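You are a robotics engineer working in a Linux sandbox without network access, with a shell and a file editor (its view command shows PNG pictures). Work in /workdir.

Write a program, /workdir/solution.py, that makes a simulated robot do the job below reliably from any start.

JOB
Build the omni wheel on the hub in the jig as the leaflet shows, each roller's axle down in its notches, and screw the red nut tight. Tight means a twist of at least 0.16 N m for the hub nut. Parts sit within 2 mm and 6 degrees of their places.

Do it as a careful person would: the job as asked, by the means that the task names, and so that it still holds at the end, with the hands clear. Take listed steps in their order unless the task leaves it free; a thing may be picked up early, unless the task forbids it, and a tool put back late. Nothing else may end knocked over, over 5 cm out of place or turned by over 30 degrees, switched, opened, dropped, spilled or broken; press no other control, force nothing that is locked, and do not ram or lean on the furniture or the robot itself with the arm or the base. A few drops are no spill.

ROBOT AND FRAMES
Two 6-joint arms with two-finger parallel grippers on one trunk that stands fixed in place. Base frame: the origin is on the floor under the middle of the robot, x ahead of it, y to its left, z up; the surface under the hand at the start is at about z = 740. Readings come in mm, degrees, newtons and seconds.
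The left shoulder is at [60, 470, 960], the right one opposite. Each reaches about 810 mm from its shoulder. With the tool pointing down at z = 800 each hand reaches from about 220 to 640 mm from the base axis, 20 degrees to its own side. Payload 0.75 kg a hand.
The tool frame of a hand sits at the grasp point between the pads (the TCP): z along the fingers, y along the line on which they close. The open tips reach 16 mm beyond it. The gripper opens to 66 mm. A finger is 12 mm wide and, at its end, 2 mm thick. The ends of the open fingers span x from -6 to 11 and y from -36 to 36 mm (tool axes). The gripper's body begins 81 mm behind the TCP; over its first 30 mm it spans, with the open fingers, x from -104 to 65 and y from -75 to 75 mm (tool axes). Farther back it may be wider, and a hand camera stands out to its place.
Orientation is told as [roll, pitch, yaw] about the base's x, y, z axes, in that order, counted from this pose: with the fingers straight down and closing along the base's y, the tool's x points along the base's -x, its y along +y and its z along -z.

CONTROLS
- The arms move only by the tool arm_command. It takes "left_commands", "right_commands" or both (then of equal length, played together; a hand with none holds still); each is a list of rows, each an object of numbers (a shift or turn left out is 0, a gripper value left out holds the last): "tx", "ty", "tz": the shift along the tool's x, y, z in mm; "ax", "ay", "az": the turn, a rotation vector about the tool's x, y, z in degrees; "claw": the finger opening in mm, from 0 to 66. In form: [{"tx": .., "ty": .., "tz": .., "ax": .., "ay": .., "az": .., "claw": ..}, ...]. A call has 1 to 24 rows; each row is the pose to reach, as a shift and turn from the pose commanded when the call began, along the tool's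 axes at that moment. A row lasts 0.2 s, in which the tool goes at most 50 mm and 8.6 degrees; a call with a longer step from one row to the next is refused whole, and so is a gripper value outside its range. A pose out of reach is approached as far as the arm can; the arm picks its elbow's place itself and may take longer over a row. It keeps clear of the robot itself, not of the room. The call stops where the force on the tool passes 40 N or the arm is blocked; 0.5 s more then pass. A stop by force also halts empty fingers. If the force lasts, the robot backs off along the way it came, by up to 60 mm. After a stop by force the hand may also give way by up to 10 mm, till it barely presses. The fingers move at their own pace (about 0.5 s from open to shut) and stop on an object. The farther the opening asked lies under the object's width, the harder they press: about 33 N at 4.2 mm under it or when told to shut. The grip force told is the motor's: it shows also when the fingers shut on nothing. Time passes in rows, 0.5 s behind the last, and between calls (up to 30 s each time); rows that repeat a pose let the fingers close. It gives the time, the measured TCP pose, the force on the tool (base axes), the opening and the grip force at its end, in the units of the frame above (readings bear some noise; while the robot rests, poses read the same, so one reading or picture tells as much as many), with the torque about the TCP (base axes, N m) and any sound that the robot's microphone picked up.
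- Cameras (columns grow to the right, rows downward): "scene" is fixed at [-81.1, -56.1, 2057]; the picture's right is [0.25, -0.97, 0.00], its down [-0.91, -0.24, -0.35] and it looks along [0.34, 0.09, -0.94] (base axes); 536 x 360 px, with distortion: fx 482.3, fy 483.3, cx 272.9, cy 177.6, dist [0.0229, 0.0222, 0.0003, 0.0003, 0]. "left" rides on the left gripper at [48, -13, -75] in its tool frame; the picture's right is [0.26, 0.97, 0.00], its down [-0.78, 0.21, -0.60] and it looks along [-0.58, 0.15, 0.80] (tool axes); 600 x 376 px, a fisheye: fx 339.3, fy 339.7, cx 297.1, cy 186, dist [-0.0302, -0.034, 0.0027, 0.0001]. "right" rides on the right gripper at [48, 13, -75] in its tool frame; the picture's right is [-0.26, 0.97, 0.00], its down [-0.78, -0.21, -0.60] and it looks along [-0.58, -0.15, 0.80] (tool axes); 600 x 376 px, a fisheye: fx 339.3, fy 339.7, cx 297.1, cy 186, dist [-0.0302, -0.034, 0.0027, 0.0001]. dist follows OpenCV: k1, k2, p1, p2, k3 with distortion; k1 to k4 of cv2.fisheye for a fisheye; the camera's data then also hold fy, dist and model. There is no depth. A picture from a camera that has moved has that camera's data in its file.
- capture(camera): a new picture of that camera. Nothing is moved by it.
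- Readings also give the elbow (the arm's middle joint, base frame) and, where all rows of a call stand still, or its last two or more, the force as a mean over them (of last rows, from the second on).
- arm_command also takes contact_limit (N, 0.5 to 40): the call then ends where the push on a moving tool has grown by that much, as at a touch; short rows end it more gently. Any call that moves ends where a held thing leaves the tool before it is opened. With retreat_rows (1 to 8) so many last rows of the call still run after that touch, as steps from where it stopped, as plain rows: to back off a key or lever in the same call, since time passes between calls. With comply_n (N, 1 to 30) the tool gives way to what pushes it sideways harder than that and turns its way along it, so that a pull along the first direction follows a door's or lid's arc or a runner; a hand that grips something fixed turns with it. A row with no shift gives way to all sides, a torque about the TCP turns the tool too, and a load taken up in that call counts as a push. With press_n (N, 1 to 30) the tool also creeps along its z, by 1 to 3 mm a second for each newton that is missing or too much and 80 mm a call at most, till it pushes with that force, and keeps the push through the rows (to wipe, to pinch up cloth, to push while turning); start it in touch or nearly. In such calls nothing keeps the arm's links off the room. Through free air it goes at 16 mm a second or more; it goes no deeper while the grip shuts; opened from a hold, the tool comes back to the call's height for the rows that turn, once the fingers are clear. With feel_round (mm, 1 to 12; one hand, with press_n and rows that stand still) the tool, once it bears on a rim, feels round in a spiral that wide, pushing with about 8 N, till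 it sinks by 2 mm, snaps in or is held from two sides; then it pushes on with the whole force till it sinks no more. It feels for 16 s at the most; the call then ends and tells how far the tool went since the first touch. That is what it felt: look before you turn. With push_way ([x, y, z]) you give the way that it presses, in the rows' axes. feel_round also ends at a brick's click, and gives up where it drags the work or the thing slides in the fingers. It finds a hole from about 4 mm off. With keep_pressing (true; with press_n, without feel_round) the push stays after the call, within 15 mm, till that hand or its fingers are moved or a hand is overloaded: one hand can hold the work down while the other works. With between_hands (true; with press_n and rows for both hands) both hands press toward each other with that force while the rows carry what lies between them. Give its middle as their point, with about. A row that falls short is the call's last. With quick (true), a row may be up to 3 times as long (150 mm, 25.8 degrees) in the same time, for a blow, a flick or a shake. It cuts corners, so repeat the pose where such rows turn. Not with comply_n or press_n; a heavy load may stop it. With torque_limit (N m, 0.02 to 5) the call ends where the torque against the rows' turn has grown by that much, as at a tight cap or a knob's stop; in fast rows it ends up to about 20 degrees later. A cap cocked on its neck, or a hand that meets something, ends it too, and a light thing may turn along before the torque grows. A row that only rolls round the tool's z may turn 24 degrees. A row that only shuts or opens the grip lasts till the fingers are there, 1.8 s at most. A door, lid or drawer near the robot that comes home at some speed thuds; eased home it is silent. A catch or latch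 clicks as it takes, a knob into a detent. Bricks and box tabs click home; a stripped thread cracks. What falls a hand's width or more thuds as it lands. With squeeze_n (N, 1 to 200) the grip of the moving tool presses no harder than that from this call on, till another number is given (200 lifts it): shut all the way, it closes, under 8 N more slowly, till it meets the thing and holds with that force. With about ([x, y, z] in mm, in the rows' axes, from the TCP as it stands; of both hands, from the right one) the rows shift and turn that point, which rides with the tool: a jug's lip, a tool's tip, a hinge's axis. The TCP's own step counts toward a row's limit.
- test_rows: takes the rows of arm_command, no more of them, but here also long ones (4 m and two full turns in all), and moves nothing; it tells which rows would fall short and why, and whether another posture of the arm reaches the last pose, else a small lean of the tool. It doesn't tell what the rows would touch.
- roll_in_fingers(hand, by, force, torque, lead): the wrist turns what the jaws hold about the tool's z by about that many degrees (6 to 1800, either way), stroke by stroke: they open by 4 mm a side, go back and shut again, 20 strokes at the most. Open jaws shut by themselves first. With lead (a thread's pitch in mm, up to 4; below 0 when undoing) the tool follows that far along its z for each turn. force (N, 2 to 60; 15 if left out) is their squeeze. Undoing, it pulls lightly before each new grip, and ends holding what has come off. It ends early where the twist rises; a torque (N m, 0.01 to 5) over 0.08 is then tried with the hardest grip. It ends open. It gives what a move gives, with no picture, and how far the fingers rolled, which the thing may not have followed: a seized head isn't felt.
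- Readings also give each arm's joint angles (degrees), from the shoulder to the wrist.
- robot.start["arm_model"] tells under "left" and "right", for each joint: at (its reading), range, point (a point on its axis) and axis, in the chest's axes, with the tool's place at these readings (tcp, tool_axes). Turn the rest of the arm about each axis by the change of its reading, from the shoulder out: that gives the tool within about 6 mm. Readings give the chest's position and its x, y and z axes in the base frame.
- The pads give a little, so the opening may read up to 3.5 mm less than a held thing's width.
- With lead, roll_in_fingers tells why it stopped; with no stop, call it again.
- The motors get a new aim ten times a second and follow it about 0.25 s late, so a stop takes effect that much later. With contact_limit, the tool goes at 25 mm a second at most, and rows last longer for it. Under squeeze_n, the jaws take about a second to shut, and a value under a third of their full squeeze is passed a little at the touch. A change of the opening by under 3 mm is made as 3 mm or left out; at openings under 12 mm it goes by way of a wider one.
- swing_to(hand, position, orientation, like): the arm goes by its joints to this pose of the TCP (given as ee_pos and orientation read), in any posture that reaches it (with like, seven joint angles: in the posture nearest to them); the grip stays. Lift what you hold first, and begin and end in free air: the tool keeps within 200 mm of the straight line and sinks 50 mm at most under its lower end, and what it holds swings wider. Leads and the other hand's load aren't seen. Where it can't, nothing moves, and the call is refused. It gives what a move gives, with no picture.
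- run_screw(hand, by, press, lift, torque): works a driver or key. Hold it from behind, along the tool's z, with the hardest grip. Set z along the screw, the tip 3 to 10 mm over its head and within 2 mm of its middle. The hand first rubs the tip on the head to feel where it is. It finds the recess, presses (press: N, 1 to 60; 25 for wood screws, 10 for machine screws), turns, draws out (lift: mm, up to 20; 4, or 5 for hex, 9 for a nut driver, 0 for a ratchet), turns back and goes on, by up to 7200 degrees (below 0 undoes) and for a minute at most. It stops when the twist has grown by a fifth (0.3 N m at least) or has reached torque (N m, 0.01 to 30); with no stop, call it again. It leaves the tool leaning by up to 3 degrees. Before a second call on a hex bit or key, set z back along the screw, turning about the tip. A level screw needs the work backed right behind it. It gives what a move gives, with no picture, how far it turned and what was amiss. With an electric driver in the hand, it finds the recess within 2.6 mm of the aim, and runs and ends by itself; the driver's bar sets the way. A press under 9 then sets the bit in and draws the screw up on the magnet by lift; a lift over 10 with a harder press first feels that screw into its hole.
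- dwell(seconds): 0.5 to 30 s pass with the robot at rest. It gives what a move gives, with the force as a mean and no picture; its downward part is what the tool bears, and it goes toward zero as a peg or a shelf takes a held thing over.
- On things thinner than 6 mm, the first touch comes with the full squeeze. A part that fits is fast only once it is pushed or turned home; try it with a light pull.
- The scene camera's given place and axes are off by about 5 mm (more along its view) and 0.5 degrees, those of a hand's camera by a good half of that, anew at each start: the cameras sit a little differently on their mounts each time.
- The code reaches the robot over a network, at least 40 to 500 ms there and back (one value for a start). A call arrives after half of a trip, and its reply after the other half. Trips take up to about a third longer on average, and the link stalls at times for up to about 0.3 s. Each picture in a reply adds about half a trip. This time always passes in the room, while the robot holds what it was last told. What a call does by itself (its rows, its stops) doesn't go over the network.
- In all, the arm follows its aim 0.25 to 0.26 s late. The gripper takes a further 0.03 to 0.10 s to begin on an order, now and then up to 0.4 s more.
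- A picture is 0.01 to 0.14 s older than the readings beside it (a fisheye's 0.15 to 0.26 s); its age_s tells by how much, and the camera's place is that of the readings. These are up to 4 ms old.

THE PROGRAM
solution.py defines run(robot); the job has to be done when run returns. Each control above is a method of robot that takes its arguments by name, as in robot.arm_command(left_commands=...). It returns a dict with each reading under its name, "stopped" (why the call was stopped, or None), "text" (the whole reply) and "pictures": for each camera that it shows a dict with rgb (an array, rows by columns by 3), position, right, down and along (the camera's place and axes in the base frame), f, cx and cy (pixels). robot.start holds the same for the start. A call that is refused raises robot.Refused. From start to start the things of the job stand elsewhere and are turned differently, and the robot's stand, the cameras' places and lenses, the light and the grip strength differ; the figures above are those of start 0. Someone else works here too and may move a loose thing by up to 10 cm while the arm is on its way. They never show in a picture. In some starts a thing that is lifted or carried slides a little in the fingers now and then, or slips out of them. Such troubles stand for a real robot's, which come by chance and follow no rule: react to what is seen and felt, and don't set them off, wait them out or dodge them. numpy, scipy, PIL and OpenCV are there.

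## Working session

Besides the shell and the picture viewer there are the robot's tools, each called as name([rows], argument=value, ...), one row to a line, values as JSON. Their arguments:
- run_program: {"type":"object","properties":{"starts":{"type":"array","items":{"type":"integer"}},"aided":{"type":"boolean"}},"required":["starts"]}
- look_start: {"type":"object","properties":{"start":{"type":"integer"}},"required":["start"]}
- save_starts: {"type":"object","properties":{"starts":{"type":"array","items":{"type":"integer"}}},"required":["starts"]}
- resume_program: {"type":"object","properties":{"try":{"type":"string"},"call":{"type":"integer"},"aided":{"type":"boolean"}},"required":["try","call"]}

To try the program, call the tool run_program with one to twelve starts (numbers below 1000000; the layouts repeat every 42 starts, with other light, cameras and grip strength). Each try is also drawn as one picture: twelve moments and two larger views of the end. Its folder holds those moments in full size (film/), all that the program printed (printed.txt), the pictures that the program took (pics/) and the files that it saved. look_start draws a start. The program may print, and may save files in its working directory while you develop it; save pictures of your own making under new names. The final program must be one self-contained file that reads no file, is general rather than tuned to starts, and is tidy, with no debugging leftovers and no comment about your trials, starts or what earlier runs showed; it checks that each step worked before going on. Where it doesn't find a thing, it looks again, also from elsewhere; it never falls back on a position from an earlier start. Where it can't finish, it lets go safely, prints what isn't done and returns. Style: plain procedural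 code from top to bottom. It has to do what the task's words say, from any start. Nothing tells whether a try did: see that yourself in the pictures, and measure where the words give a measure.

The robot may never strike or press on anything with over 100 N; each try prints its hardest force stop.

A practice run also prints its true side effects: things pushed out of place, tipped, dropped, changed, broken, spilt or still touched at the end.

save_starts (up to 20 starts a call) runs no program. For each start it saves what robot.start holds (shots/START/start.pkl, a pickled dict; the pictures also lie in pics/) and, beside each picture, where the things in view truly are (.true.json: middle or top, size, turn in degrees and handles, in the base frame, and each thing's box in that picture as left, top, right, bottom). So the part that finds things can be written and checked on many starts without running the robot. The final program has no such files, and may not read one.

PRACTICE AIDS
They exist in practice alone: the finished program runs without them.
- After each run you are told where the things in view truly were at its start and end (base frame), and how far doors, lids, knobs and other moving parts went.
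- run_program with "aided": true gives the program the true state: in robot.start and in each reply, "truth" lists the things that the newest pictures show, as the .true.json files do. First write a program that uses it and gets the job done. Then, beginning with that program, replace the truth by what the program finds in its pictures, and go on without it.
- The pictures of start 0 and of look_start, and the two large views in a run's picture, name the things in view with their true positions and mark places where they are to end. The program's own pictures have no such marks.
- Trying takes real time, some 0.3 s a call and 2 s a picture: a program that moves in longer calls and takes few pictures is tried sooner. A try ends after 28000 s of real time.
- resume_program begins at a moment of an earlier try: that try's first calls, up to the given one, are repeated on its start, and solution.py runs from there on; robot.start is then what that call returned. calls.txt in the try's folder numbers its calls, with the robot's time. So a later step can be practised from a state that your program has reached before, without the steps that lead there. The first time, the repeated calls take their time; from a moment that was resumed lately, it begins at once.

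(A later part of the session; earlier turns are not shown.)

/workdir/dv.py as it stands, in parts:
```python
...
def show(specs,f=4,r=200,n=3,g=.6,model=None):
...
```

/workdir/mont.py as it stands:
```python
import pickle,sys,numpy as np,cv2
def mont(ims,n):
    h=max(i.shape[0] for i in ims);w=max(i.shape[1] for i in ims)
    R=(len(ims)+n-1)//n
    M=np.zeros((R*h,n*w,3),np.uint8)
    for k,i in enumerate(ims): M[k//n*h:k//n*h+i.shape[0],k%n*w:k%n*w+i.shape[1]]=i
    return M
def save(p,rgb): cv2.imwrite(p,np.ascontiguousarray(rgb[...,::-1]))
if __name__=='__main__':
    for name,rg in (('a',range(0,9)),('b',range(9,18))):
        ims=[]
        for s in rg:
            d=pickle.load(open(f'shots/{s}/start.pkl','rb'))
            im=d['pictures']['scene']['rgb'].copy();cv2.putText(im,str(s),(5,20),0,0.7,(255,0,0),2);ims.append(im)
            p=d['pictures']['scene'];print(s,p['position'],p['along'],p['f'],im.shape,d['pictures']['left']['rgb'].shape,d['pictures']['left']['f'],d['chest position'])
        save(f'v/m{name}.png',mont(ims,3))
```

run_program(starts=[1,2,3,4,6,9], aided=true)

```text
start 1: the program ran to its end; ended at 1417 s after 1002 calls; force stops 0; side effects: none; picture: runs/022_start1/film.png
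truly, at the start (base frame, mm): notched plate middle [520.0, -298.0, 747.0], turned 67.0 degrees; star plate middle [545.0, -137.0, 748.0], turned -95.0 degrees; rubber roller middle [389.0, 49.0, 752.0], turned 115.0 degrees; rubber roller middle [661.0, 235.0, 752.0], turned 163.0 degrees; rubber roller middle [412.0, 179.0, 761.0], turned -17.0 degrees; rubber roller middle [399.0, -34.0, 752.0], turned -108.0 degrees; rubber roller middle [312.0, 94.0, 752.0], turned -74.0 degrees; rubber roller middle [460.0, 263.0, 752.0], turned 123.0 degrees; rubber roller middle [402.0, 267.0, 752.0], turned -142.0 degrees; rubber roller middle [537.0, 65.0, 752.0], turned 5.0 degrees; hub nut middle [382.0, -245.0, 747.0], turned 71.0 degrees; wheel hub middle [490.0, -20.0, 782.0], turned -90.0 degrees; parts board middle [480.0, 155.0, 746.0], turned -90.0 degrees; red lead middle [443.0, -465.0, 743.0]; red plug middle [536.0, -441.0, 746.0], turned -90.0 degrees; leaflet middle [778.0, -135.0, 873.0], turned -88.0 degrees
truly, at the end (base frame, mm): notched plate middle [490.0, -20.0, 779.0], turned 89.0 degrees; star plate middle [490.0, -20.0, 795.0], turned -91.0 degrees; rubber roller middle [440.0, -19.0, 784.0], turned -1.0 degrees; rubber roller middle [490.0, 30.0, 784.0], turned -91.0 degrees; rubber roller middle [540.0, -22.0, 784.0], turned 179.0 degrees; rubber roller middle [488.0, -70.0, 784.0], turned -91.0 degrees; rubber roller middle [524.0, -56.0, 784.0], turned -46.0 degrees; rubber roller middle [456.0, 16.0, 784.0], turned -46.0 degrees; rubber roller middle [453.0, -54.0, 784.0], turned 44.0 degrees; rubber roller middle [525.0, 15.0, 784.0], turned 44.0 degrees; hub nut middle [490.0, -20.0, 812.0], turned 55.0 degrees; black lead middle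 [438.0, -570.0, 743.0]; red lead middle [443.0, -465.0, 743.0]; black plug middle [537.0, -594.0, 746.0], turned -90.0 degrees
ck 1 call 18 t 46
ck 2 call 67 t 110
ck 3 call 119 t 181
ck 4 call 168 t 239
ck 5 call 231 t 310
ck 6 call 271 t 353
ck 7 call 341 t 431
ck 8 call 395 t 505
ck 9 call 445 t 578
ck 10 call 579 t 726
ck 11 call 642 t 805
ck 12 call 1000 t 1408
ck 13 call 1002 t 1417

start 2: the program ran to its end; ended at 1100 s after 866 calls; force stops 0; side effects: none; picture: runs/022_start2/film.png
truly, at the start (base frame, mm): notched plate middle [381.0, -249.0, 747.0], turned -7.0 degrees; star plate middle [529.0, -341.0, 748.0], turned 81.0 degrees; rubber roller middle [356.0, -72.0, 752.0], turned 114.0 degrees; rubber roller middle [584.0, 38.0, 752.0], turned 126.0 degrees; rubber roller middle [388.0, 206.0, 752.0], turned 158.0 degrees; rubber roller middle [657.0, 196.0, 752.0], turned -140.0 degrees; rubber roller middle [562.0, -85.0, 752.0], turned -133.0 degrees; rubber roller middle [499.0, -106.0, 752.0], turned 149.0 degrees; rubber roller middle [489.0, -165.0, 752.0], turned 26.0 degrees; rubber roller middle [313.0, 94.0, 761.0], turned 65.0 degrees; hub nut middle [578.0, -200.0, 747.0], turned 79.0 degrees; parts board middle [430.0, 105.0, 746.0], turned -90.0 degrees; wheel hub middle [440.0, -70.0, 782.0], turned -90.0 degrees; red lead middle [393.0, -515.0, 743.0]; red plug middle [486.0, -491.0, 746.0], turned -90.0 degrees; black plug middle [487.0, -596.0, 746.0], turned -90.0 degrees
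truly, at the end (base frame, mm): notched plate middle [440.0, -70.0, 779.0], turned 0.0 degrees; star plate middle [440.0, -70.0, 795.0], turned 90.0 degrees; rubber roller middle [489.0, -71.0, 784.0], turned -180.0 degrees; rubber roller middle [439.0, -20.0, 784.0], turned -90.0 degrees; rubber roller middle [404.0, -35.0, 784.0], turned 135.0 degrees; rubber roller middle [389.0, -70.0, 784.0], turned 180.0 degrees; rubber roller middle [439.0, -120.0, 784.0], turned 90.0 degrees; rubber roller middle [475.0, -35.0, 784.0], turned -135.0 degrees; rubber roller middle [404.0, -105.0, 784.0], turned 45.0 degrees; rubber roller middle [475.0, -106.0, 784.0], turned 135.0 degrees; hub nut middle [440.0, -70.0, 812.0], turned 148.0 degrees; black lead middle [388.0, -620.0, 743.0]; red lead middle [393.0, -515.0, 743.0]; black plug middle [487.0, -596.0, 746.0], turned -90.0 degrees; red plug middle [486.0, -539.0, 746.0], turned -90.0 degrees; black plug middle [487.0, -644.0, 746.0], turned -90.0 degrees
ck 1 call 21 t 47
ck 2 call 65 t 100
ck 3 call 135 t 184
ck 4 call 372 t 428
ck 5 call 414 t 475
ck 6 call 455 t 513
ck 7 call 501 t 566
ck 8 call 544 t 609
ck 9 call 598 t 668
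ck 10 call 642 t 712
ck 11 call 690 t 768
ck 12 call 862 t 1084
ck 13 call 866 t 1100

start 3: the program ran to its end; ended at 1104 s after 882 calls; force stops 0; side effects: none; picture: runs/022_start3/film.png
truly, at the start (base frame, mm): notched plate middle [537.0, -219.0, 747.0], turned -158.0 degrees; star plate middle [353.0, -3.0, 748.0], turned -3.0 degrees; rubber roller middle [524.0, 98.0, 752.0], turned -66.0 degrees; rubber roller middle [317.0, 151.0, 752.0], turned -46.0 degrees; rubber roller middle [614.0, 66.0, 752.0], turned 163.0 degrees; rubber roller middle [494.0, 221.0, 761.0], turned -27.0 degrees; rubber roller middle [355.0, 90.0, 752.0], turned 179.0 degrees; rubber roller middle [632.0, 303.0, 752.0], turned -15.0 degrees; rubber roller middle [504.0, -115.0, 752.0], turned -77.0 degrees; rubber roller middle [388.0, 223.0, 761.0], turned -178.0 degrees; hub nut middle [458.0, 315.0, 747.0], turned 135.0 degrees; wheel hub middle [490.0, 30.0, 782.0], turned -90.0 degrees; parts board middle [492.0, 201.0, 746.0], turned -91.0 degrees; red lead middle [443.0, -415.0, 743.0]
truly, at the end (base frame, mm): notched plate middle [490.0, 30.0, 779.0], turned -90.0 degrees; star plate middle [490.0, 30.0, 795.0], turned 0.0 degrees; rubber roller middle [455.0, 66.0, 784.0], turned 134.0 degrees; rubber roller middle [440.0, 31.0, 784.0], turned -1.0 degrees; rubber roller middle [489.0, -19.0, 784.0], turned 89.0 degrees; rubber roller middle [540.0, 30.0, 784.0], turned 0.0 degrees; rubber roller middle [525.0, 65.0, 784.0], turned -136.0 degrees; rubber roller middle [491.0, 80.0, 784.0], turned 89.0 degrees; rubber roller middle [454.0, -4.0, 784.0], turned 45.0 degrees; rubber roller middle [525.0, -5.0, 784.0], turned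 135.0 degrees; hub nut middle [490.0, 30.0, 812.0], turned -126.0 degrees; black lead middle [438.0, -520.0, 743.0]; red lead middle [443.0, -415.0, 743.0]; black plug middle [537.0, -544.0, 746.0], turned -90.0 degrees
ck 1 call 20 t 44
ck 2 call 68 t 107
ck 3 call 118 t 167
ck 4 call 181 t 223
ck 5 call 252 t 307
ck 6 call 294 t 343
ck 7 call 344 t 396
ck 8 call 400 t 438
ck 9 call 442 t 474
ck 10 call 515 t 562
ck 11 call 564 t 623
ck 12 call 879 t 1095
ck 13 call 882 t 1104

start 4: the program ran to its end; ended at 642 s after 501 calls; force stops 0; side effects: none; picture: runs/022_start4/film.png
truly, at the start (base frame, mm): notched plate middle [325.0, -338.0, 747.0], turned -77.0 degrees; star plate middle [480.0, -360.0, 748.0], turned 0.0 degrees; rubber roller middle [417.0, -17.0, 761.0], turned -78.0 degrees; rubber roller middle [339.0, -211.0, 752.0], turned -53.0 degrees; rubber roller middle [565.0, -257.0, 752.0], turned -76.0 degrees; rubber roller middle [281.0, -138.0, 752.0], turned 177.0 degrees; rubber roller middle [565.0, -139.0, 752.0], turned -16.0 degrees; rubber roller middle [482.0, 134.0, 752.0], turned -146.0 degrees; rubber roller middle [386.0, 132.0, 752.0], turned 83.0 degrees; rubber roller middle [579.0, -10.0, 752.0], turned -6.0 degrees; hub nut middle [340.0, -94.0, 747.0], turned -124.0 degrees; parts board middle [409.0, 24.0, 746.0], turned -90.0 degrees; wheel hub middle [440.0, -170.0, 782.0], turned -90.0 degrees; leaflet middle [732.0, -117.0, 873.0], turned -82.0 degrees; red plug middle [486.0, -591.0, 746.0], turned -90.0 degrees
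truly, at the end (base frame, mm): notched plate middle [440.0, -170.0, 779.0], turned -89.0 degrees; star plate middle [480.0, -360.0, 748.0], turned 0.0 degrees; rubber roller middle [406.0, -206.0, 784.0], turned -134.0 degrees; rubber roller middle [442.0, -220.0, 784.0], turned -89.0 degrees; rubber roller middle [475.0, -134.0, 784.0], turned -133.0 degrees; rubber roller middle [278.0, -233.0, 752.0], turned 178.0 degrees; rubber roller middle [490.0, -169.0, 784.0], turned 1.0 degrees; rubber roller middle [439.0, -120.0, 784.0], turned -89.0 degrees; rubber roller middle [404.0, -136.0, 784.0], turned -44.0 degrees; rubber roller middle [390.0, -172.0, 784.0], turned 1.0 degrees; hub nut middle [340.0, -94.0, 747.0], turned -124.0 degrees; parts board middle [409.0, 24.0, 746.0], turned -90.0 degrees; red lead middle [393.0, -615.0, 743.0]; black lead middle [388.0, -720.0, 743.0]; leaflet middle [732.0, -117.0, 873.0], turned -82.0 degrees; red plug middle [486.0, -591.0, 746.0], turned -90.0 degrees
ck 1 call 20 t 46
ck 2 call 69 t 102
ck 3 call 114 t 144
ck 4 call 154 t 184
ck 5 call 199 t 243
ck 6 call 242 t 288
ck 7 call 289 t 346
ck 8 call 359 t 424
ck 9 call 431 t 486
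Traceback (most recent call last):
  File "solution.py", line 1621, in dev_run
    try: body(Rob(robot))
         ~~~~^^^^^^^^^^^^
  File "solution.py", line 1641, in body
    steps[k]();checkpoint(k+1)
    ~~~~~~~~^^
  File "solution.py", line 1487, in mount_roller
    bring(ROLLER, empty, seat_roller)
    ~~~~~^^^^^^^^^^^^^^^^^^^^^^^^^^^^
  File "solution.py", line 1353, in bring
    raise Trouble("the %s would not go into place" % model.name)
<run_path>.Trouble: the roller would not go into place

start 6: the program ran to its end; ended at 902 s after 801 calls; force stops 1, the hardest at 40 N; side effects: none; picture: runs/022_start6/film.png
truly, at the start (base frame, mm): notched plate middle [398.0, -59.0, 747.0], turned -168.0 degrees; star plate middle [570.0, -114.0, 748.0], turned -9.0 degrees; rubber roller middle [527.0, 191.0, 752.0], turned -101.0 degrees; rubber roller middle [540.0, 393.0, 752.0], turned 141.0 degrees; rubber roller middle [396.0, 70.0, 752.0], turned -72.0 degrees; rubber roller middle [413.0, 175.0, 752.0], turned 36.0 degrees; rubber roller middle [590.0, 120.0, 752.0], turned 97.0 degrees; rubber roller middle [430.0, 407.0, 752.0], turned -166.0 degrees; rubber roller middle [601.0, 35.0, 752.0], turned 3.0 degrees; rubber roller middle [601.0, 296.0, 761.0], turned 141.0 degrees; hub nut middle [333.0, 136.0, 747.0], turned 23.0 degrees; wheel hub middle [490.0, 130.0, 782.0], turned -90.0 degrees; parts board middle [474.0, 283.0, 746.0], turned -93.0 degrees; red lead middle [443.0, -315.0, 743.0]; red plug middle [536.0, -291.0, 746.0], turned -90.0 degrees; red plug middle [536.0, -339.0, 746.0], turned -90.0 degrees
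truly, at the end (base frame, mm): notched plate middle [490.0, 130.0, 779.0], turned 177.0 degrees; star plate middle [490.0, 130.0, 795.0], turned -2.0 degrees; rubber roller middle [457.0, 167.0, 784.0], turned -48.0 degrees; rubber roller middle [527.0, 164.0, 784.0], turned 42.0 degrees; rubber roller middle [493.0, 180.0, 784.0], turned -93.0 degrees; rubber roller middle [540.0, 128.0, 784.0], turned -3.0 degrees; rubber roller middle [524.0, 94.0, 784.0], turned 132.0 degrees; rubber roller middle [440.0, 133.0, 784.0], turned 177.0 degrees; rubber roller middle [487.0, 80.0, 784.0], turned 87.0 degrees; rubber roller middle [453.0, 97.0, 784.0], turned -138.0 degrees; hub nut middle [490.0, 130.0, 812.0], turned 150.0 degrees; black lead middle [438.0, -420.0, 743.0]
ck 1 call 20 t 43
ck 2 call 69 t 96
ck 3 call 109 t 127
ck 4 call 157 t 166
ck 5 call 202 t 203
ck 6 call 244 t 240
ck 7 call 318 t 312
ck 8 call 360 t 345
ck 9 call 406 t 383
ck 10 call 524 t 482
ck 11 call 600 t 577
ck 12 call 799 t 894
ck 13 call 801 t 902

start 9: the program ran to its end; ended at 803 s after 679 calls; force stops 14, the hardest at 61 N; side effects: none; picture: runs/022_start9/film.png
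truly, at the start (base frame, mm): notched plate middle [376.0, -243.0, 747.0], turned -118.0 degrees; star plate middle [549.0, -228.0, 748.0], turned 18.0 degrees; rubber roller middle [378.0, -89.0, 752.0], turned 143.0 degrees; rubber roller middle [636.0, 30.0, 752.0], turned -84.0 degrees; rubber roller middle [466.0, 68.0, 752.0], turned 88.0 degrees; rubber roller middle [422.0, 267.0, 752.0], turned 147.0 degrees; rubber roller middle [445.0, -128.0, 752.0], turned -3.0 degrees; rubber roller middle [621.0, 3.0, 752.0], turned 24.0 degrees; rubber roller middle [641.0, 267.0, 752.0], turned 129.0 degrees; rubber roller middle [335.0, 131.0, 752.0], turned 56.0 degrees; hub nut middle [399.0, -5.0, 747.0], turned 151.0 degrees; wheel hub middle [490.0, -20.0, 782.0], turned -90.0 degrees; parts board middle [515.0, 144.0, 746.0], turned -91.0 degrees
truly, at the end (base frame, mm): notched plate middle [490.0, -20.0, 779.0], turned -179.0 degrees; star plate middle [549.0, -228.0, 748.0], turned 18.0 degrees; rubber roller middle [526.0, -54.0, 784.0], turned 136.0 degrees; rubber roller middle [322.0, -10.0, 752.0], turned 97.0 degrees; rubber roller middle [440.0, -20.0, 784.0], turned -180.0 degrees; rubber roller middle [454.0, 15.0, 784.0], turned -44.0 degrees; rubber roller middle [456.0, -55.0, 784.0], turned -134.0 degrees; rubber roller middle [490.0, -69.0, 784.0], turned -89.0 degrees; rubber roller middle [489.0, 30.0, 784.0], turned 91.0 degrees; rubber roller middle [525.0, 16.0, 784.0], turned 46.0 degrees; hub nut middle [399.0, -5.0, 747.0], turned 151.0 degrees; wheel hub middle [490.0, -20.0, 782.0], turned -89.0 degrees; parts board middle [515.0, 144.0, 746.0], turned -91.0 degrees; black lead middle [443.0, -588.0, 743.0]; red lead middle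 [443.0, -465.0, 743.0]; black plug middle [523.0, -528.0, 746.0], turned -71.0 degrees
ck 1 call 19 t 43
ck 2 call 99 t 153
ck 3 call 146 t 200
ck 4 call 192 t 246
ck 5 call 243 t 298
ck 6 call 322 t 392
ck 7 call 365 t 425
ck 8 call 435 t 474
ck 9 call 482 t 525
Traceback (most recent call last):
  File "solution.py", line 1621, in dev_run
    try: body(Rob(robot))
         ~~~~^^^^^^^^^^^^
  File "solution.py", line 1641, in body
    steps[k]();checkpoint(k+1)
    ~~~~~~~~^^
  File "solution.py", line 1487, in mount_roller
    bring(ROLLER, empty, seat_roller)
    ~~~~~^^^^^^^^^^^^^^^^^^^^^^^^^^^^
  File "solution.py", line 1353, in bring
    raise Trouble("the %s would not go into place" % model.name)
<run_path>.Trouble: the roller would not go into place
```

```bash
cd /workdir; python3 rep.py '022*'
```

```text
022_start1 |1 |2 |3 |4 206:short12.5 |5 |6 311:short13.0 |7 391:short5.2 |8 |9 448:take-F 482:short12.1 502:short9.9 526:short10.4 527:seat_roller-F 527:put_down |10 624:plate_is_down-F 624:press_plat |11 660:!!the held thing left the tool [] 661:take-F 664:examine-F 970:!!the held thing left the tool [] |12 |13 strokes 23
022_start2 |1 |2 80:put_down |3 154:put_down 197:short11.6 215:short13.2 235:short12.7 236:seat_roller-F 236:put_down 285:short12.4 305:short11.7 316:hover-F 316:seat_roller-F 316:put_down |4 |5 |6 |7 |8 |9 |10 |11 |12 |13 strokes 9
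022_start3 |1 20:fetch_from |2 |3 153:short12.8 |4 195:put_down |5 290:short4.6 |6 |7 375:short12.7 |8 |9 458:put_down |10 |11 579:!!the held thing left the tool [] 580:take-F 585:examine-F 591:examine-F 850:!!the held thing left the tool [] |12 |13 strokes 19
022_start4 |1 |2 |3 |4 |5 |6 |7 305:put_down |8 404:short13.1 |9 434:take-F 436:examine-F 447:take-F 451:take-F 457:take-F 463:take-F 469:take-F 475:take-F 479:take-F 483:take-F 489:take-F 495:take-F 501:take-F strokes 0
022_start6 |1 20:fetch_from 23:fetch_from |2 |3 127:!!the force on the tool passed its limit at 40 N (the readings |4 |5 |6 257:put_down |7 |8 |9 422:put_down 475:short6.8 497:short12.1 |10 546:put_down |11 |12 |13 strokes 9
022_start9 |1 19:fetch_from 35:put_down 45:fetch_from 48:take-F 50:examine-F |2 |3 |4 |5 262:put_down |6 |7 394:short13.8 412:short13.5 |8 |9 492:take-F 507:take-F 515:!!the force on the tool passed its limit at 48 N (the readings 521:take-F 528:!!the force on the tool passed its limit at 43 N (the readings 539:take-F 546:!!the force on the tool passed its limit at 43 N (the readings 557:take-F 564:!!the force on the tool passed its limit at 40 N (the readings 575:take-F 582:!!the force on the tool passed its limit at 47 N (the readings 593:take-F 595:!!the force on the tool passed its limit at 47 N (the readings 601:!!the force on the tool passed its limit at 55 N (the readings 611:take-F 612:!!the force on the tool passed its limit at 48 N (the readings 615:!!the force on the tool passed its limit at 61 N (the readings 618:!!the force on the tool passed its limit at 56 N (the readings 620:take-F 621:!!the force on the tool passed its limit at 59 N (the readings 624:!!the force on the tool passed its limit at 42 N (the readings 626:take-F 627:!!the force on the tool passed its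 limit at 54 N (the readings 629:examine-F 634:!!the force on the tool passed its limit at 40 N (the readings 636:examine-F 656:put_down 671:!!None [] 674:!!None [] 677:!!None [] 679:take-F strokes 0
```

```bash
cd /workdir && awk '($1>=428 && $1<=464)' runs/022_start4/log.txt | cut -c1-170; grep -n "put_down" -B3 runs/022_start4/log.txt | cut -c1-170 | head; awk '($1>=108 && $1<=135)' runs/022_start6/log.txt | cut -c1-200
```

```text
 428   482  fit notched plate #428 228 0.94 d [-0.   0.   0.1] own [-0.   0.   0.1] rot [ 0.1 -0.   0.1]
 428   482  RELEASE [-0.1 -0.4  1.8] axle [0.6 3.9] inhand [ 3.2  0.1 10. ]
 428   482  let_go right
 429   484   set_claw right 42.1 -> None
 430   486   move_straight right [ 0.  0. 32.] -> True
 431   486   fit notched plate #431 354 0.91 d [-0.2 -0.6 -0. ] own [-0.2 -0.6 -0. ] rot [-0.8  0.2 -0.1]
 431   486  check_roller right . roller[ 445. -231.  783.] <[ 445.  -230.7  783.4] y-89.7 t0.1> -> True
 431   486 -> True
 431   486 === checkpoint 9
 431   486 locate roller
 431   486 -> roller[ 283. -146.  752.]
 431   486 plan_move roller[ 283. -146.  752.] [.] -> plan(right 0.1 g10 <[ 480.3 -215.8  783.5] y-44.7 t0.1>)
 431   486 take roller[ 283. -146.  752.] plan(right 0.1 g10 <[ 480.3 -215.8  783.5] y-44.7 t0.1>)
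 433   492  travel right <[ 282.9 -145.4  818.4] y-93.8 t2.2> err [2.6 1.7 2. ] [ 0.3 -0.4 -0.3] j [ 57.  33.  97.  -0.  47. -36.] True
 434   492  fit roller #434 2 0.04 d [  3.7 -20.8  16.2] own [  5.  -19.9  17. ] rot [-0.  -0.   1.1]
 434   492 -> False
 434   492 locate roller
 434   492  examine roller[ 283. -146.  752.] 50
 435   495   travel right <[ 279.1 -152.6  816.9] y-120.0 t5.0> err [1.9 0.6 0.7] [ 0.1 -0.1  0.1] j [ 57.  31. 102.  -1.  42. -10.] True
 436   495   fit roller #436 18 0.29 d [33.4 28.7  2.3] own [41.3 15.5  1.7] rot [1.5 0.6 2.6]
 436   495  -> False
 436   495  survey
 439   505   travel right <[ 183.8 -602.9 1010.4] y127.9 t1.4> err [ 1.  -0.4  3.7] [-0.2 -0.1  0. ] j [-45. -25. 119.  -0.  86.   0.] True
 440   505  examine roller[580. 154. 752.] 75
 442   512   travel left <[560.7 165.1 839.8] y150.0 t10.0> err [-1.6 -0.4 -1.5] [ 0.3  0.6 -0.1] j [-30.  61.  44.   0.  70.  -1.] True
 443   512   fit roller #443 35 0.56 d [ 18.4  21.7 -13.9] own [ 19.6 -20.6 -13.9] rot [-0.5  0.  -4.8]
 443   512   fit roller #443 36 0.62 d [ 1.3  9.7 15.8] own [ 9.7 -0.2 15.8] rot [-0.2 -0.   5.2]
 443   512  -> True
 443   512 -> roller[598. 176. 752.]
 443   512 plan_move roller[598. 176. 752.] [.] -> plan(left 1.8 g25 None)
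 443   512 take roller[598. 176. 752.] plan(left 1.8 g25 None)
 444   520  travel left <[579.5 176.5 817.7] y132.5 t18.2> err [1.  1.  2.7] [-0.  -0.   0.1] j [-30.  60.  52.   8.  55.  11.] True
 445   520  fit roller #445 37 0.60 d [  5.1  18.6 -23.3] own [-11.8   5.3 -27.3] rot [ 0.1 -0.  -1.2]
 446   522  travel left <[592.5 194.1 794. ] y131.3 t18.0> err [-0.   1.6 -0.4] [ 0.2 -0.   0. ] j [-28.  66.  51.   8.  50.  14.] True
 447   522  fit roller #447 22 0.34 d [  4.7   4.6 -13.4] own [ -1.    4.7 -14.2] rot [-0.4 -0.  -2. ]
 447   522 -> False
 447   522 locate roller
 447   522  examine roller[604. 194. 752.] 50
 448   525   travel left <[592.3 200.7 816. ] y150.0 t10.0> err [-0.3  0.4 -0.7] [ 0.2 -0.1 -0.1] j [-25.  68.  41.  -0.  65.   4.] True
 449   525   fit roller #449 43 0.69 d [ 9.1 11.6 -7.8] own [ 9.7 12.4 -5.6] rot [-1.8 -0.   1.6]
 449   525   fit roller #449 0 0.00 d [ -2. -16.  16.] own [-13.2  -9.2  16. ] rot [0. 0. 0.]
 449   525  -> True
 449   525 -> roller[613. 206. 752.]
 449   525 plan_move roller[613. 206. 752.] [.] -> plan(left 1.4 g21 None)
 449   525 take roller[613. 206. 752.] plan(left 1.4 g21 None)
 450   532  travel left <[598.4 207.9 818.8] y176.3 t15.0> err [0.9 1.  1.2] [-0.1 -0.2 -0.1] j [-26.  66.  47.   6.  57. -26.] True
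 451   532  fit roller #451 32 0.50 d [  0.5 -14.8  -9. ] own [ -0.9 -14.5  -9.4] rot [1.3 0.  6. ]
 451   532 -> False
 451   532 locate roller
 451   532  examine roller[613. 206. 752.] 50
 452   535   travel left <[601.4 212.3 816. ] y150.0 t10.0> err [-2.   2.1 -2.9] [0.4 0.4 0.1] j [-24.  70.  39.  -0.  65.   5.] True
 453   535   fit roller #453 34 0.55 d [ 5.6  8.7 -6.8] own [ 6.4 -5.7 -8.8] rot [-0.   0.  -5.8]
 453   535   fit roller #453 0 0.00 d [ -2. -22.  16.] own [-2.6 21.9 16. ] rot [ 0.  0. -0.]
 453   535  -> True
 453   535 -> roller[618. 214. 752.]
 453   535 plan_move roller[618. 214. 752.] [.] -> plan(left 1.3 g7 None)
 453   535 take roller[618. 214. 752.] plan(left 1.3 g7 None)
 454   542  travel left <[605.8 220.9 816.9] y177.8 t15.3> err [ 0.8 -0.8  0.9] [-0.   0.1 -0.2] j [-24.  67.  48.   1.  54. -22.] True
 455   542  fit roller #455 32 0.52 d [ -0.9 -13.8  -8.4] own [13.  -0.  -9.5] rot [ 0.1 -0.   1.6]
 456   544  travel left <[610.9 204.5 792.8] y179.4 t15.3> err [-2.8  1.1 -2.5] [0.2 0.4 0. ] j [-25.  73.  43.   2.  54. -26.] True
 457   544  fit roller #457 26 0.42 d [-5.4 -8.2 -7.4] own [ 7.7 -5.1 -8.2] rot [0.6 0.  3.3]
 457   544 -> False
 457   544 locate roller
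 457   544  examine roller[617. 201. 752.] 50
 458   547   travel left <[601.2 210.  814.6] y150.0 t15.0> err [ 1.1 -1.1  0.7] [-0.1 -0.4 -0.2] j [-24.  68.  47.  -1.  53.   6.] True
 459   547   fit roller #459 35 0.56 d [-1.8 13.2 -5.7] own [-4.1 12.8 -5.3] rot [-0.2 -0.   4.2]
 459   547   fit roller #459 26 0.72 d [  9.3 -26.7 -14.7] own [-27.5  -6.4 -14.7] rot [-0.1  0.  -5.9]
 459   547  -> True
 459   547 -> roller[615. 214. 752.]
 459   547 plan_move roller[615. 214. 752.] [.] -> plan(left 1.3 g21 None)
 459   547 take roller[615. 214. 752.] plan(left 1.3 g21 None)
 460   554  travel left <[601.2 216.1 818.8] y176.6 t15.0> err [0.4 0.6 2.1] [-0.1  0.   0. ] j [-25.  68.  47.   6.  54. -26.] True
 461   554  fit roller #461 34 0.53 d [ -3.1 -16.8   0.6] own [ -1.9 -17.    0.7] rot [0.9 0.  1.8]
 462   556  travel left <[604.5 197.9 794.7] y178.4 t14.9> err [-2.2  0.8 -2.9] [ 0.1  0.6 -0.2] j [-27.  74.  41.   7.  56. -30.] True
 463   556  fit roller #463 26 0.41 d [ -5.7   2.9 -16.6] own [ -9.9   3.  -14.5] rot [-1.2 -0.   4.3]
 463   556 -> False
 463   556 locate roller
 463   556  examine roller[612. 197. 752.] 50
 464   559   travel left <[596.3 206.3 814.6] y150.0 t15.0> err [ 0.3 -0.1  0.4] [-0.   0.1 -0.1] j [-25.  68.  48.  -1.  53.   5.] True
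482- 304   369  move_straight right [ 0.  0. 25.] -> True
483- 305   369  fit roller #305 54 0.87 d [-0.7 -0.5 -0.5] own [-0.6 -0.6 -0.5] rot [-1.8  0.   0.5]
484- 305   369 -> True
485: 305   369 put_down right <[266. -90. 752.] y48.0 t0.0>
 108   127   move_straight left [ 0.  0. 32.] -> True
 109   127   fit notched plate #109 591 0.89 d [ 0.5 -0.1  0.4] own [0.1 0.5 0.4] rot [ 0.3 -0.1 -0.1]
 109   127  check_roller left . roller[542.  86. 783.] <[542.   85.7 783.5] y-44.6 t0.1> -> True
 109   127 -> True
 109   127 === checkpoint 3
 109   127 locate roller
 109   127  examine roller[542. 188. 752.] 50
 111   132   travel left <[540.5 200.2 816.2] y150.4 t10.0> err [1.7 0.7 0.9] [ 0.1 -0.2  0. ] j [-25.  54.  61. -13.  62.  11.] True
 112   132   fit roller #112 62 1.00 d [ 5.3 -7.9  2.4] own [-7.3 -6.   2.4] rot [-0.2  0.  -4. ]
 112   132   fit roller #112 0 0.00 d [-22. -14.  16.] own [ 4.3 25.7 16. ] rot [ 0.  0. -0.]
 112   132  -> True
 112   132 -> roller[547. 180. 752.]
 112   132 plan_move roller[547. 180. 752.] [7] -> plan(left 8.6 g13 <[470.8 155.9 783.3] y135.4 t0.1>)
 112   132 take roller[547. 180. 752.] plan(left 8.6 g13 <[470.8 155.9 783.3] y135.4 t0.1>)
 113   136  travel left <[570.3 198.1 811.6] y164.8 t24.7> err [-2.   0.6 -2.3] [0.5 0.3 0.1] j [-20.  76.  22. -24.  96.  -7.] True
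 114   136  fit roller #114 61 0.98 d [ 0.8 -1.   3.3] own [1.9 1.  2.8] rot [-1.5  0.  -0.9]
 115   138  travel left <[564.3 189.6 788.6] y163.4 t25.4> err [-1.1  0.7 -4. ] [0.2 0.4 0. ] j [-20.  80.  19. -24.  96.  -6.] True
 116   138  fit roller #116 59 0.95 d [-0.6  0.3 -0.4] own [-0.3 -0.6 -0.3] rot [0.5 0.  0.1]
 117   139   nudge [-2.2 -2.5 -5.1] got [-1.2 -2.1 -5. ] F 0.4 off 
 118   140   nudge [-2.6 -2.1 -5.1] got [-2.7 -1.2 -7.2] F -1.6 off 
 119   140   nudge [-2.1 -2.4 -4.1] got [-2.9 -0.5 -7.6] F -0.7 off 
 119   140  glide left [545.6 178.6 748.5] [-0.3 -0.3 -0.9] 8 -> 5.1
 120   141   nudge [-1.1 -1.8 -2.4] got [-0.6 -1.2 -0.1] F 0.0 off 
 121   142   nudge [-1.  -1.5 -2.5] got [-1.1 -4.1 -0.1] F 0.7 off 
 122   143   nudge [-0.7 -0.3 -2.6] got [ 0.7 -0.3 -1.1] F 0.5 off 
 123   144   nudge [-0.7 -0.1 -1.7] got [-1.  -0.3 -2.5] F 0.9 off 
 123   144  glide left [545.6 178.6 748.5] [-0.3 -0.3 -0.9] 0.3 -> -0.6
 124   145  set_claw left 0 -> None
 125   147  move_straight left [ 0.  0. 25.] -> True
 126   147  fit roller #126 41 0.69 d [-0.2  0.1 -0.2] own [-0.1 -0.2 -0.2] rot [-0.1  0.   0.4]
 126   147 -> True
 126   147 seat_roller roller[548. 181. 776.] plan(left 8.6 g13 <[470.8 155.9 783.3] y135.4 t0.1>)
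 126   147  hover left <[470.8 155.9 783.3] y-44.6 t10.1> 28
 127   148   !! arm_command stopped in row 3 (left hand): the force on the tool passed its limit at 40 N (the readings are from after the stop); the commanded pose is now the measured one []
 128   149   travel left <[473.8 160.8 831.1] y-137.1 t18.5> err [ 80.6  21.7 -34.3] [ -8.9  -1.7 -52.6] j [-22.  76.  26. -24.  92. -10.] False
 129   149   fit notched plate #129 277 0.78 d [ 4.  -1.8  6.9] own [1.9 4.  6.9] rot [ 1.8 -0.   3.2]
 129   149   fit roller #129 38 0.63 d [ 0.  -0.  -0.3] own [-0.1  0.1 -0.3] rot [-0.1 -0.   0.2]
 130   152   travel left <[473.8 160.7 819.4] y-137.3 t18.4> err [ 2.2 -0.3  1.6] [-0.  -0.3  0. ] j [-29.  45.  77. -24.  53. -63.] True
 131   152   fit notched plate #131 355 0.85 d [ 1.  -3.9 -4.8] own [ 3.9  0.9 -4.8] rot [-0.8 -0.3  0. ]
 131   152   fit roller #131 43 0.69 d [ 0.  -0.2  0.3] own [ 0.2 -0.1  0.3] rot [ 0.1 -0.   0. ]
 131   152  -> True
 131   152  line_up left <[470.8 155.9 783.3] y135.4 t0.1> 16.5 [1.6 0.9]
 132   153    nudge [-0.2 -1.9 -4. ] got [ 0.2 -0.8 -3.5] F 3.7 off [ 0.9 -1.8 30.9]
 133   153    fit notched plate #133 389 0.87 d [-0.4 -0.4 -0.3] own [ 0.4 -0.4 -0.3] rot [-0.1  0.  -0.1]
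 133   153    fit roller #133 42 0.68 d [ 0.   0.  -0.1] own [-0.   0.  -0.1] rot [-0.  -0.   0.1]
 134   154    nudge [-0.4 -1.4 -4. ] got [-0.3 -0.6 -4.7] F 4.4 off [ 0.8 -1.2 26.2]
 135   154    fit notched plate #135 392 0.87 d [ 0.4  0.4 -0.1] own [-0.4  0.4 -0.1] rot [0.  0.  0.1]
 135   154    fit roller #135 39 0.63 d [-0.  -0.   0.1] own [ 0.  -0.   0.1] rot [ 0.2 -0.  -0.1]
```

```bash
cd /workdir && awk '($1>=482 && $1<=530)' runs/022_start9/log.txt | cut -c1-170 | grep -v "nudge.*F [-0-4]\.[0-9] "; awk '($1>=592 && $1<=679)' runs/022_start9/log.txt | cut -c1-170 | grep -v "nudge\|fit"; python3 - <<'E'
from dv import *
show([('022_start4',443),('022_start4',449),('022_start9',486),('022_start9',510)],f=2,r=250,n=2)
E
```

```text
 482   525   fit notched plate #482 313 0.90 d [ 0.1 -0.6  1.7] own [ 0.1 -0.6  1.7] rot [-0.2 -0.1 -0.5]
 482   525  check_roller left . roller[528.  22. 783.] <[528.   21.5 783.3] y45.8 t0.0> -> True
 482   525 -> True
 482   525 === checkpoint 9
 482   525 locate roller
 482   525  examine roller[ 540. -536.  752.] 50
 484   533   travel left <[ 182.3  591.8 1009. ] y-134.3 t1.2> err [1.2 0.1 1.4] [ 0.1 -0.2 -0.1] j [ 45. -25. 120.  -0.  85.  -0.] True
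 486   538   travel right <[ 532.6 -536.   816.9] y-180.0 t5.0> err [-2.1 -1.1 -1.5] [-0.3  0.6 -0. ] j [-10.  44.  78.   4.  55. -11.] True
 487   538   fit roller #487 45 0.73 d [  7.9  -2.6 -14.4] own [  7.9  -2.6 -14.4] rot [-2.   0.  -1.5]
 487   538   fit nut #487 36 0.33 d [ 18.6   8.4 -34.3] own [ 18.6   8.4 -34.3] rot [ 1.2 -1.8 -0. ]
 487   538  -> True
 487   538 -> roller[ 548. -539.  752.]
 487   538 plan_move roller[ 548. -539.  752.] [.] -> plan(right 1.4 g14 <[543.1 -13.6 783.3] y0.8 t0.0>)
 487   538 take roller[ 548. -539.  752.] plan(right 1.4 g14 <[543.1 -13.6 783.3] y0.8 t0.0>)
 489   546  travel right <[ 547.3 -561.5  814.3] y88.5 t18.0> err [-2.1  0.5 -3.3] [-0.1  0.5  0.5] j [-19.  56.  63.  20.  71.  65.] True
 490   546  fit roller #490 34 0.53 d [-1.6 -2.6 -5.2] own [ 1.5  2.4 -5.3] rot [-1.3  0.  -1. ]
 491   547  travel right <[ 545.6 -557.2  790.1] y87.5 t19.3> err [ 2.8 -1.4  1.3] [-0.5 -0.1  0.3] j [-19.  59.  63.  22.  68.  64.] True
 492   547  fit roller #492 32 0.50 d [-1.3 -0.8  4.8] own [1.2 0.9 4.8] rot [-1.9 -0.   1.4]
 492   547 -> False
 492   547 locate roller
 492   547  examine roller[ 546. -541.  752.] 50
 494   554   travel right <[ 539.  -541.2  816.9] y-180.0 t5.0> err [ 2.7 -2.8  1.2] [ 0.1 -0.4 -0.5] j [-11.  47.  76.   5.  54. -12.] True
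 495   554   fit roller #495 39 0.63 d [ 4.6  0.7 -7.4] own [-0.4  4.6 -7.5] rot [ 2.  -0.  -3.7]
 495   554   fit nut #495 46 0.36 d [ 13.8   9.6 -16.4] own [ 13.8   9.6 -16.4] rot [ 1.8 -0.6  0. ]
 495   554  -> True
 495   554 -> roller[ 551. -541.  752.]
 495   554 plan_move roller[ 551. -541.  752.] [.] -> plan(right 1.2 g14 <[543.1 -13.6 783.3] y0.8 t0.0>)
 495   554 take roller[ 551. -541.  752.] plan(right 1.2 g14 <[543.1 -13.6 783.3] y0.8 t0.0>)
 496   557  travel right <[ 573.1 -540.8  814.5] y179.8 t17.3> err [-1.3 -1.9 -2.7] [0.2 0.4 0. ] j [-9. 73. 31.  1. 96. -8.] True
 497   557  fit roller #497 42 0.68 d [ -7.   -1.2 -26.8] own [  1.3  -8.2 -26.4] rot [-0.6 -0.   0.7]
 498   559  travel right <[ 559.1 -541.7  790.5] y-179.5 t18.0> err [ 5.7 -1.9 13.7] [ 0.1 -1.2  0.3] j [-9. 73. 38.  0. 88. -9.] True
 499   559  fit roller #499 36 0.56 d [ 4.3  0.  10.5] own [ 0.   4.6 10.3] rot [-0.7  0.  -1.7]
 500   560   nudge [-2.2  1.2 -5.6] got [0.2 0.1 0. ] F 24.3 off 
 501   561   nudge [-2.3  1.1 -5.5] got [ 0.1 -0.1 -0.1] F 28.6 off 
 502   562   nudge [ 3.8 -0.1 11.4] got [-0.2  0.2  0.4] F 19.3 off 
 502   562  glide right [ 546.3 -541.7  748.5] [-0.3  0.  -0.9] 8 -> 33.5
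 503   562   nudge [-1.1  0.5 -2.8] got [ 0.   0.1 -0.1] F 20.4 off 
 504   563   nudge [-1.1  0.5 -2.8] got [ 0.1 -0.1 -0.1] F 23.9 off 
 505   564   nudge [-1.2  0.5 -2.8] got [-0.1  0.  -0.1] F 25.9 off 
 506   565   nudge [ 2.8 -0.1  8.2] got [-0.2  0.1  0.3] F 19.5 off 
 506   565  glide right [ 546.3 -541.7  748.5] [-0.3  0.  -0.9] 0.3 -> 33.5
 507   566  move_straight right [ 9.6 -0.3 28.4] -> True
 507   566 -> False
 507   566 locate roller
 507   566  examine roller[ 548. -542.  752.] 50
 508   569   travel right <[ 540.9 -541.7  816.9] y-180.0 t5.0> err [ 3.1 -0.9 -0.5] [-0.2 -0.1  0.1] j [-11.  51.  76.   4.  51. -12.] True
 509   569   fit roller #509 38 0.61 d [15.  -2.9  2. ] own [14.7 -4.1  2.1] rot [-1.5  0.  -5.4]
 509   569   fit nut #509 33 0.30 d [9.6 9.2 5.1] own [9.6 9.2 5.1] rot [ 1.2  1.  -0. ]
 509   569  -> True
 509   569 -> roller[ 563. -545.  752.]
 509   569 plan_move roller[ 563. -545.  752.] [.] -> plan(right 1.5 g14 <[543.1 -13.6 783.3] y0.8 t0.0>)
 509   569 take roller[ 563. -545.  752.] plan(right 1.5 g14 <[543.1 -13.6 783.3] y0.8 t0.0>)
 511   576  travel right <[ 563.3 -569.4  813.5] y89.3 t19.8> err [-1.9 -0.  -2.4] [-0.1  0.7  0.4] j [-20.  63.  55.  21.  73.  64.] True
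 512   576  fit roller #512 36 0.58 d [ -9.7   4.5 -24.7] own [  9.6  -4.5 -24.7] rot [0.  0.  1.2]
 513   578  travel right <[ 553.9 -556.4  790. ] y90.4 t19.7> err [ 11.3 -14.3  29.6] [-0.3 -2.8 -0.3] j [-20.  64.  57.  23.  68.  60.] True
 514   578  fit roller #514 38 0.61 d [-2.9  5.4 -7.5] own [ 2.8 -5.5 -7.5] rot [ 1.3 -0.  -0.8]
 515   579   !! arm_command stopped in row 1 (right hand): the force on the tool passed its limit at 48 N (the readings are from after the stop); the commanded pose is no
 516   580  glide right [ 550.8 -532.7  748.5] [-0.   0.3 -0.9] 8 -> 72.3
 517   580   nudge [-0.7  2.5 -2.2] got [0.1 0.  0. ] F 7.0 off 
 518   581   nudge [-0.7  2.5 -2.2] got [ 0.4 -0.2 -0.3] F 9.0 off 
 519   582   nudge [-0.7  2.6 -2.1] got [0.2 0.  0.1] F 10.7 off 
 520   583  glide right [ 550.8 -532.7  748.5] [-0.   0.3 -0.9] 0.3 -> 72.2
 521   584  move_straight right [ 0.1 -9.5 28.5] -> True
 521   584 -> False
 521   584 locate roller
 521   584  examine roller[ 551. -535.  752.] 50
 523   591   travel right <[ 543.4 -534.7  816.9] y-180.0 t5.0> err [4.5 0.1 8.9] [ 0.  -0.7 -0.4] j [-10.  53.  76.   5.  48. -11.] True
 524   591   fit roller #524 35 0.56 d [ -6.1 -17.3  -3.4] own [ 6.  17.2 -3.9] rot [ 3.  -0.  -2.4]
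 524   591   fit nut #524 30 0.26 d [26.3 26.1 -3.9] own [26.3 26.1 -3.9] rot [-2.4 -0.4  0. ]
 524   591  -> True
 524   591 -> roller[ 545. -552.  752.]
 524   591 plan_move roller[ 545. -552.  752.] [.] -> plan(right 0.3 g15 <[543.1 -13.6 783.3] y0.8 t0.0>)
 524   591 take roller[ 545. -552.  752.] plan(right 0.3 g15 <[543.1 -13.6 783.3] y0.8 t0.0>)
 526   598  travel right <[ 543.5 -577.3  813.3] y87.3 t20.4> err [ 8.5  1.6 17.9] [-0.  -2.   0.9] j [-22.  62.  61.  24.  67.  60.] True
 527   598  fit roller #527 40 0.65 d [ 13.9  21.8 -12.2] own [-12.9 -23.4 -10.3] rot [-1.7 -0.   5.1]
 528   600  !! arm_command stopped in row 3 (right hand): the force on the tool passed its limit at 43 N (the readings are from after the stop); the commanded pose is now
 529   601  travel right <[ 559.5 -547.9  789.4] y92.2 t22.2> err [  0.3 -28.8  54.4] [-0.9 -3.1 -2.5] j [-22.  63.  58.  25.  69.  58.] False
 530   601  fit roller #530 41 0.66 d [-5.3  1.9  7.7] own [ 5.3 -1.8  7.7] rot [-1.6  0.  -2.5]
 592   678  glide right [ 550.4 -521.1  748.6] [-0.   0.3 -0.9] 0.3 -> 95.2
 593   679  move_straight right [  0.1 -10.5  28.1] -> True
 593   679 -> False
 593   679 locate roller
 593   679  examine roller[ 550. -523.  752.] 50
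 595   685   !! arm_command stopped in row 6 (right hand): the force on the tool passed its limit at 47 N (the readings are from after the stop); the commanded pose is no
 596   686   travel right <[ 543.  -523.4  816.9] y-180.0 t5.0> err [ -3.  -19.2  30.5] [  2.9   1.4 -16.1] j [-12.  53.  75.   6.  51.   2.] False
 597   686  -> True
 597   686 -> roller[ 545. -552.  752.]
 597   686 plan_move roller[ 545. -552.  752.] [.] -> plan(right 0.2 g15 <[543.1 -13.6 783.3] y0.8 t0.0>)
 597   686 take roller[ 545. -552.  752.] plan(right 0.2 g15 <[543.1 -13.6 783.3] y0.8 t0.0>)
 599   692  travel right <[ 542.6 -575.9  813.9] y86.9 t19.1> err [ 7.3 -0.9 17.6] [-0.3 -1.8  0.8] j [-21.  60.  63.  23.  64.  61.] True
 601   693  !! arm_command stopped in row 3 (right hand): the force on the tool passed its limit at 55 N (the readings are from after the stop); the commanded pose is now
 602   694  travel right <[ 561.2 -544.7  790.6] y91.3 t18.0> err [ -9.5 -32.2  58.7] [ 1.2 -2.4 -2.9] j [-21.  61.  62.  24.  65.  60.] False
 606   697  glide right [ 558.3 -524.3  748.5] [ 0.   0.3 -1. ] 8 -> 101.3
 610   700  glide right [ 558.3 -524.3  748.5] [ 0.   0.3 -1. ] 0.3 -> 101.3
 611   701  move_straight right [-0.3 -9.4 28.5] -> True
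 611   701 -> False
 611   701 locate roller
 611   701  examine roller[ 558. -527.  752.] 50
 612   706   !! arm_command stopped in row 16 (right hand): the force on the tool passed its limit at 48 N (the readings are from after the stop); the commanded pose is n
 613   706   travel right <[ 550.9 -526.5  816.9] y-180.0 t5.0> err [ -5.1 -27.7  37.5] [  8.3   5.  -38.5] j [-14.  56.  70.  11.  57.  20.] False
 614   706  -> True
 614   706 -> roller[ 534. -539.  752.]
 614   706 plan_move roller[ 534. -539.  752.] [.] -> plan(right 1.6 g10 None)
 614   706 take roller[ 534. -539.  752.] plan(right 1.6 g10 None)
 615   713  !! arm_command stopped in row 5 (right hand): the force on the tool passed its limit at 61 N (the readings are from after the stop); the commanded pose is now
 616   714  travel right <[ 530.9 -539.7  818.3] y-166.1 t5.7> err [ 11.2 -14.1  63.6] [  6.6   4.1 -40.6] j [-14.  54.  73.  10.  53.   9.] False
 618   715  !! arm_command stopped in row 3 (right hand): the force on the tool passed its limit at 56 N (the readings are from after the stop); the commanded pose is now
 619   716  travel right <[ 520.4 -532.9  793.4] y-167.5 t5.8> err [ 19.8 -20.2  87.8] [  5.7   3.2 -34. ] j [-14.  54.  74.   9.  52.   4.] False
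 620   716 -> False
 620   716 locate roller
 620   716  examine roller[ 521. -533.  752.] 50
 621   717   !! arm_command stopped in row 4 (right hand): the force on the tool passed its limit at 59 N (the readings are from after the stop); the commanded pose is no
 622   718   travel right <[ 513.9 -532.8  816.9] y-180.0 t5.0> err [ 25.1 -15.3  64.5] [  4.1  -0.3 -17.2] j [-13.  52.  77.   8.  48.   1.] False
 623   718  -> True
 623   718 -> roller[ 535. -523.  752.]
 623   718 plan_move roller[ 535. -523.  752.] [.] -> plan(right 1.6 g9 None)
 623   718 take roller[ 535. -523.  752.] plan(right 1.6 g9 None)
 624   723  !! arm_command stopped in row 5 (right hand): the force on the tool passed its limit at 42 N (the readings are from after the stop); the commanded pose is now
 625   724  travel right <[ 534.7 -526.6  818.3] y106.7 t1.2> err [  9.5 -28.   83.5] [-1.4 -5.6 38.7] j [-13.  53.  76.   7.  48.  18.] False
 626   724 -> False
 626   724 locate roller
 626   724  examine roller[ 535. -523.  752.] 50
 627   726   !! arm_command stopped in row 4 (right hand): the force on the tool passed its limit at 54 N (the readings are from after the stop); the commanded pose is no
 628   726   travel right <[ 527.5 -522.6  816.9] y-180.0 t5.0> err [ 17.6 -27.4  84.8] [  4.1  -0.9 -30.3] j [-12.  53.  76.   7.  48.  15.] False
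 629   726  -> False
 629   726  survey
 631   732   travel right <[ 181.8 -582.2 1155. ] y136.3 t3.4> err [ 1.8 -0.5  2. ] [-0.1 -0.3  0. ] j [-45. -25. 120.   0.  85.   0.] True
 632   732  examine roller[ 630. -422.  752.] 75
 634   739   !! arm_command stopped in row 7 (right hand): the force on the tool passed its limit at 40 N (the readings are from after the stop); the commanded pose is no
 635   739   travel right <[ 615.5 -422.   841.4] y-180.0 t5.0> err [-35.6 -87.8  58.9] [-1.   1.5 -4.5] j [-6. 59. 64.  2. 56. -1.] False
 636   739  -> False
 636   739  survey
 638   746   travel right <[ 181.8 -582.2 1155. ] y136.3 t3.4> err [ 1.4 -0.9  2. ] [-0.1 -0.1  0.4] j [-45. -25. 119.   0.  85.  -0.] True
 639   746  examine roller[632.  70. 752.] 50
 641   754   travel left <[602.4  87.1 807.7] y150.0 t30.0> err [-2.9  0.  -3. ] [ 0.4  0.3 -0.1] j [-36.  67.  42.   3.  42.  -7.] True
 642   754  -> True
 642   754 -> roller[625.  74. 752.]
 642   754 plan_move roller[625.  74. 752.] [.] -> plan(left 9.3 g23 None)
 642   754 take roller[625.  74. 752.] plan(left 9.3 g23 None)
 643   762  travel left <[592.8  85.5 811.2] y128.1 t32.4> err [ 1.8  1.9 -0.9] [ 0.4 -0.  -0. ] j [-38.  64.  47.  11.  39.   3.] True
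 645   764  travel left <[608.9  75.3 788.4] y135.5 t36.9> err [ 1.   2.5 -1.1] [0.2 0.1 0.2] j [-41.  71.  40.  26.  40. -17.] True
 650   767  glide left [634.7  72.  750.4] [ 0.6 -0.1 -0.8] 8 -> 8.2
 653   770  glide left [634.7  72.  750.4] [ 0.6 -0.1 -0.8] 0.3 -> 0.3
 654   771  set_claw left 0 -> None
 655   773  move_straight left [ 0.  0. 25.] -> True
 656   773 -> True
 656   773 put_down left <[330.   0. 752.] y96.0 t0.0>
 657   776  travel left <[323.8   0.3 782.7] y130.9 t35.6> err [ 1.5 -1.5  0.2] [-0.3 -0.2  0.2] j [-71.  52.  80.  51.  36. -66.] True
 663   781  glide left [330.   0. 752.] [-0. -0. -1.] -14 -> 0.2
 663   781  let_go left
 664   782   set_claw left 48.0 -> None
 665   784   move_straight left [ 0.  0. 32.] -> True
 665   784 locate roller
 665   784  examine roller[331.  -0. 752.] 50
 666   787   travel left <[327.4   6.3 816.9] y120.0 t5.0> err [-0.8  1.2 -2.6] [ 0.7 -0.1  0.1] j [-60.  54.  61.  -1.  60.   1.] True
 667   787  -> True
 667   787 -> roller[325.  -5. 752.]
 667   787 plan_move roller[325.  -5. 752.] [.] -> plan(left 1.2 g16 <[543.1 -13.6 783.3] y0.8 t0.0>)
 667   787 take roller[325.  -5. 752.] plan(left 1.2 g16 <[543.1 -13.6 783.3] y0.8 t0.0>)
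 669   795  travel left <[291.5  -8.9 809.2] y7.0 t28.5> err [ 0.4 -1.1  0.6] [-0.2  0.1  0.3] j [-74.  55.  65.  32.  59.  83.] True
 671   796  !! arm_command None []
 672   797  travel left <[305.4  -3.8 787.3] y8.0 t28.4> err [-0.9 -0.7 10.2] [-0.1 -0.1 -0.1] j [-73.  56.  66.  32.  57.  82.] False
 674   798   !! arm_command None []
 675   799  glide left [329.6  -0.7 749. ] [ 0.5  0.1 -0.9] 8 -> 39.6
 677   800   !! arm_command None []
 678   801  glide left [329.6  -0.7 749. ] [ 0.5  0.1 -0.9] 0.3 -> 39.5
 679   803  move_straight left [-14.1  -1.9  26.4] -> True
 679   803 -> False
 679   803 Traceback (most recent call last):Traceback (most recent call last):
  File "<stdin>", line 2, in <module>
  File "/workdir/dv.py", line 29, in show
    v=getview(run,Fs[0],fits);im=None
                  ~~^^^
IndexError: list index out of range
```

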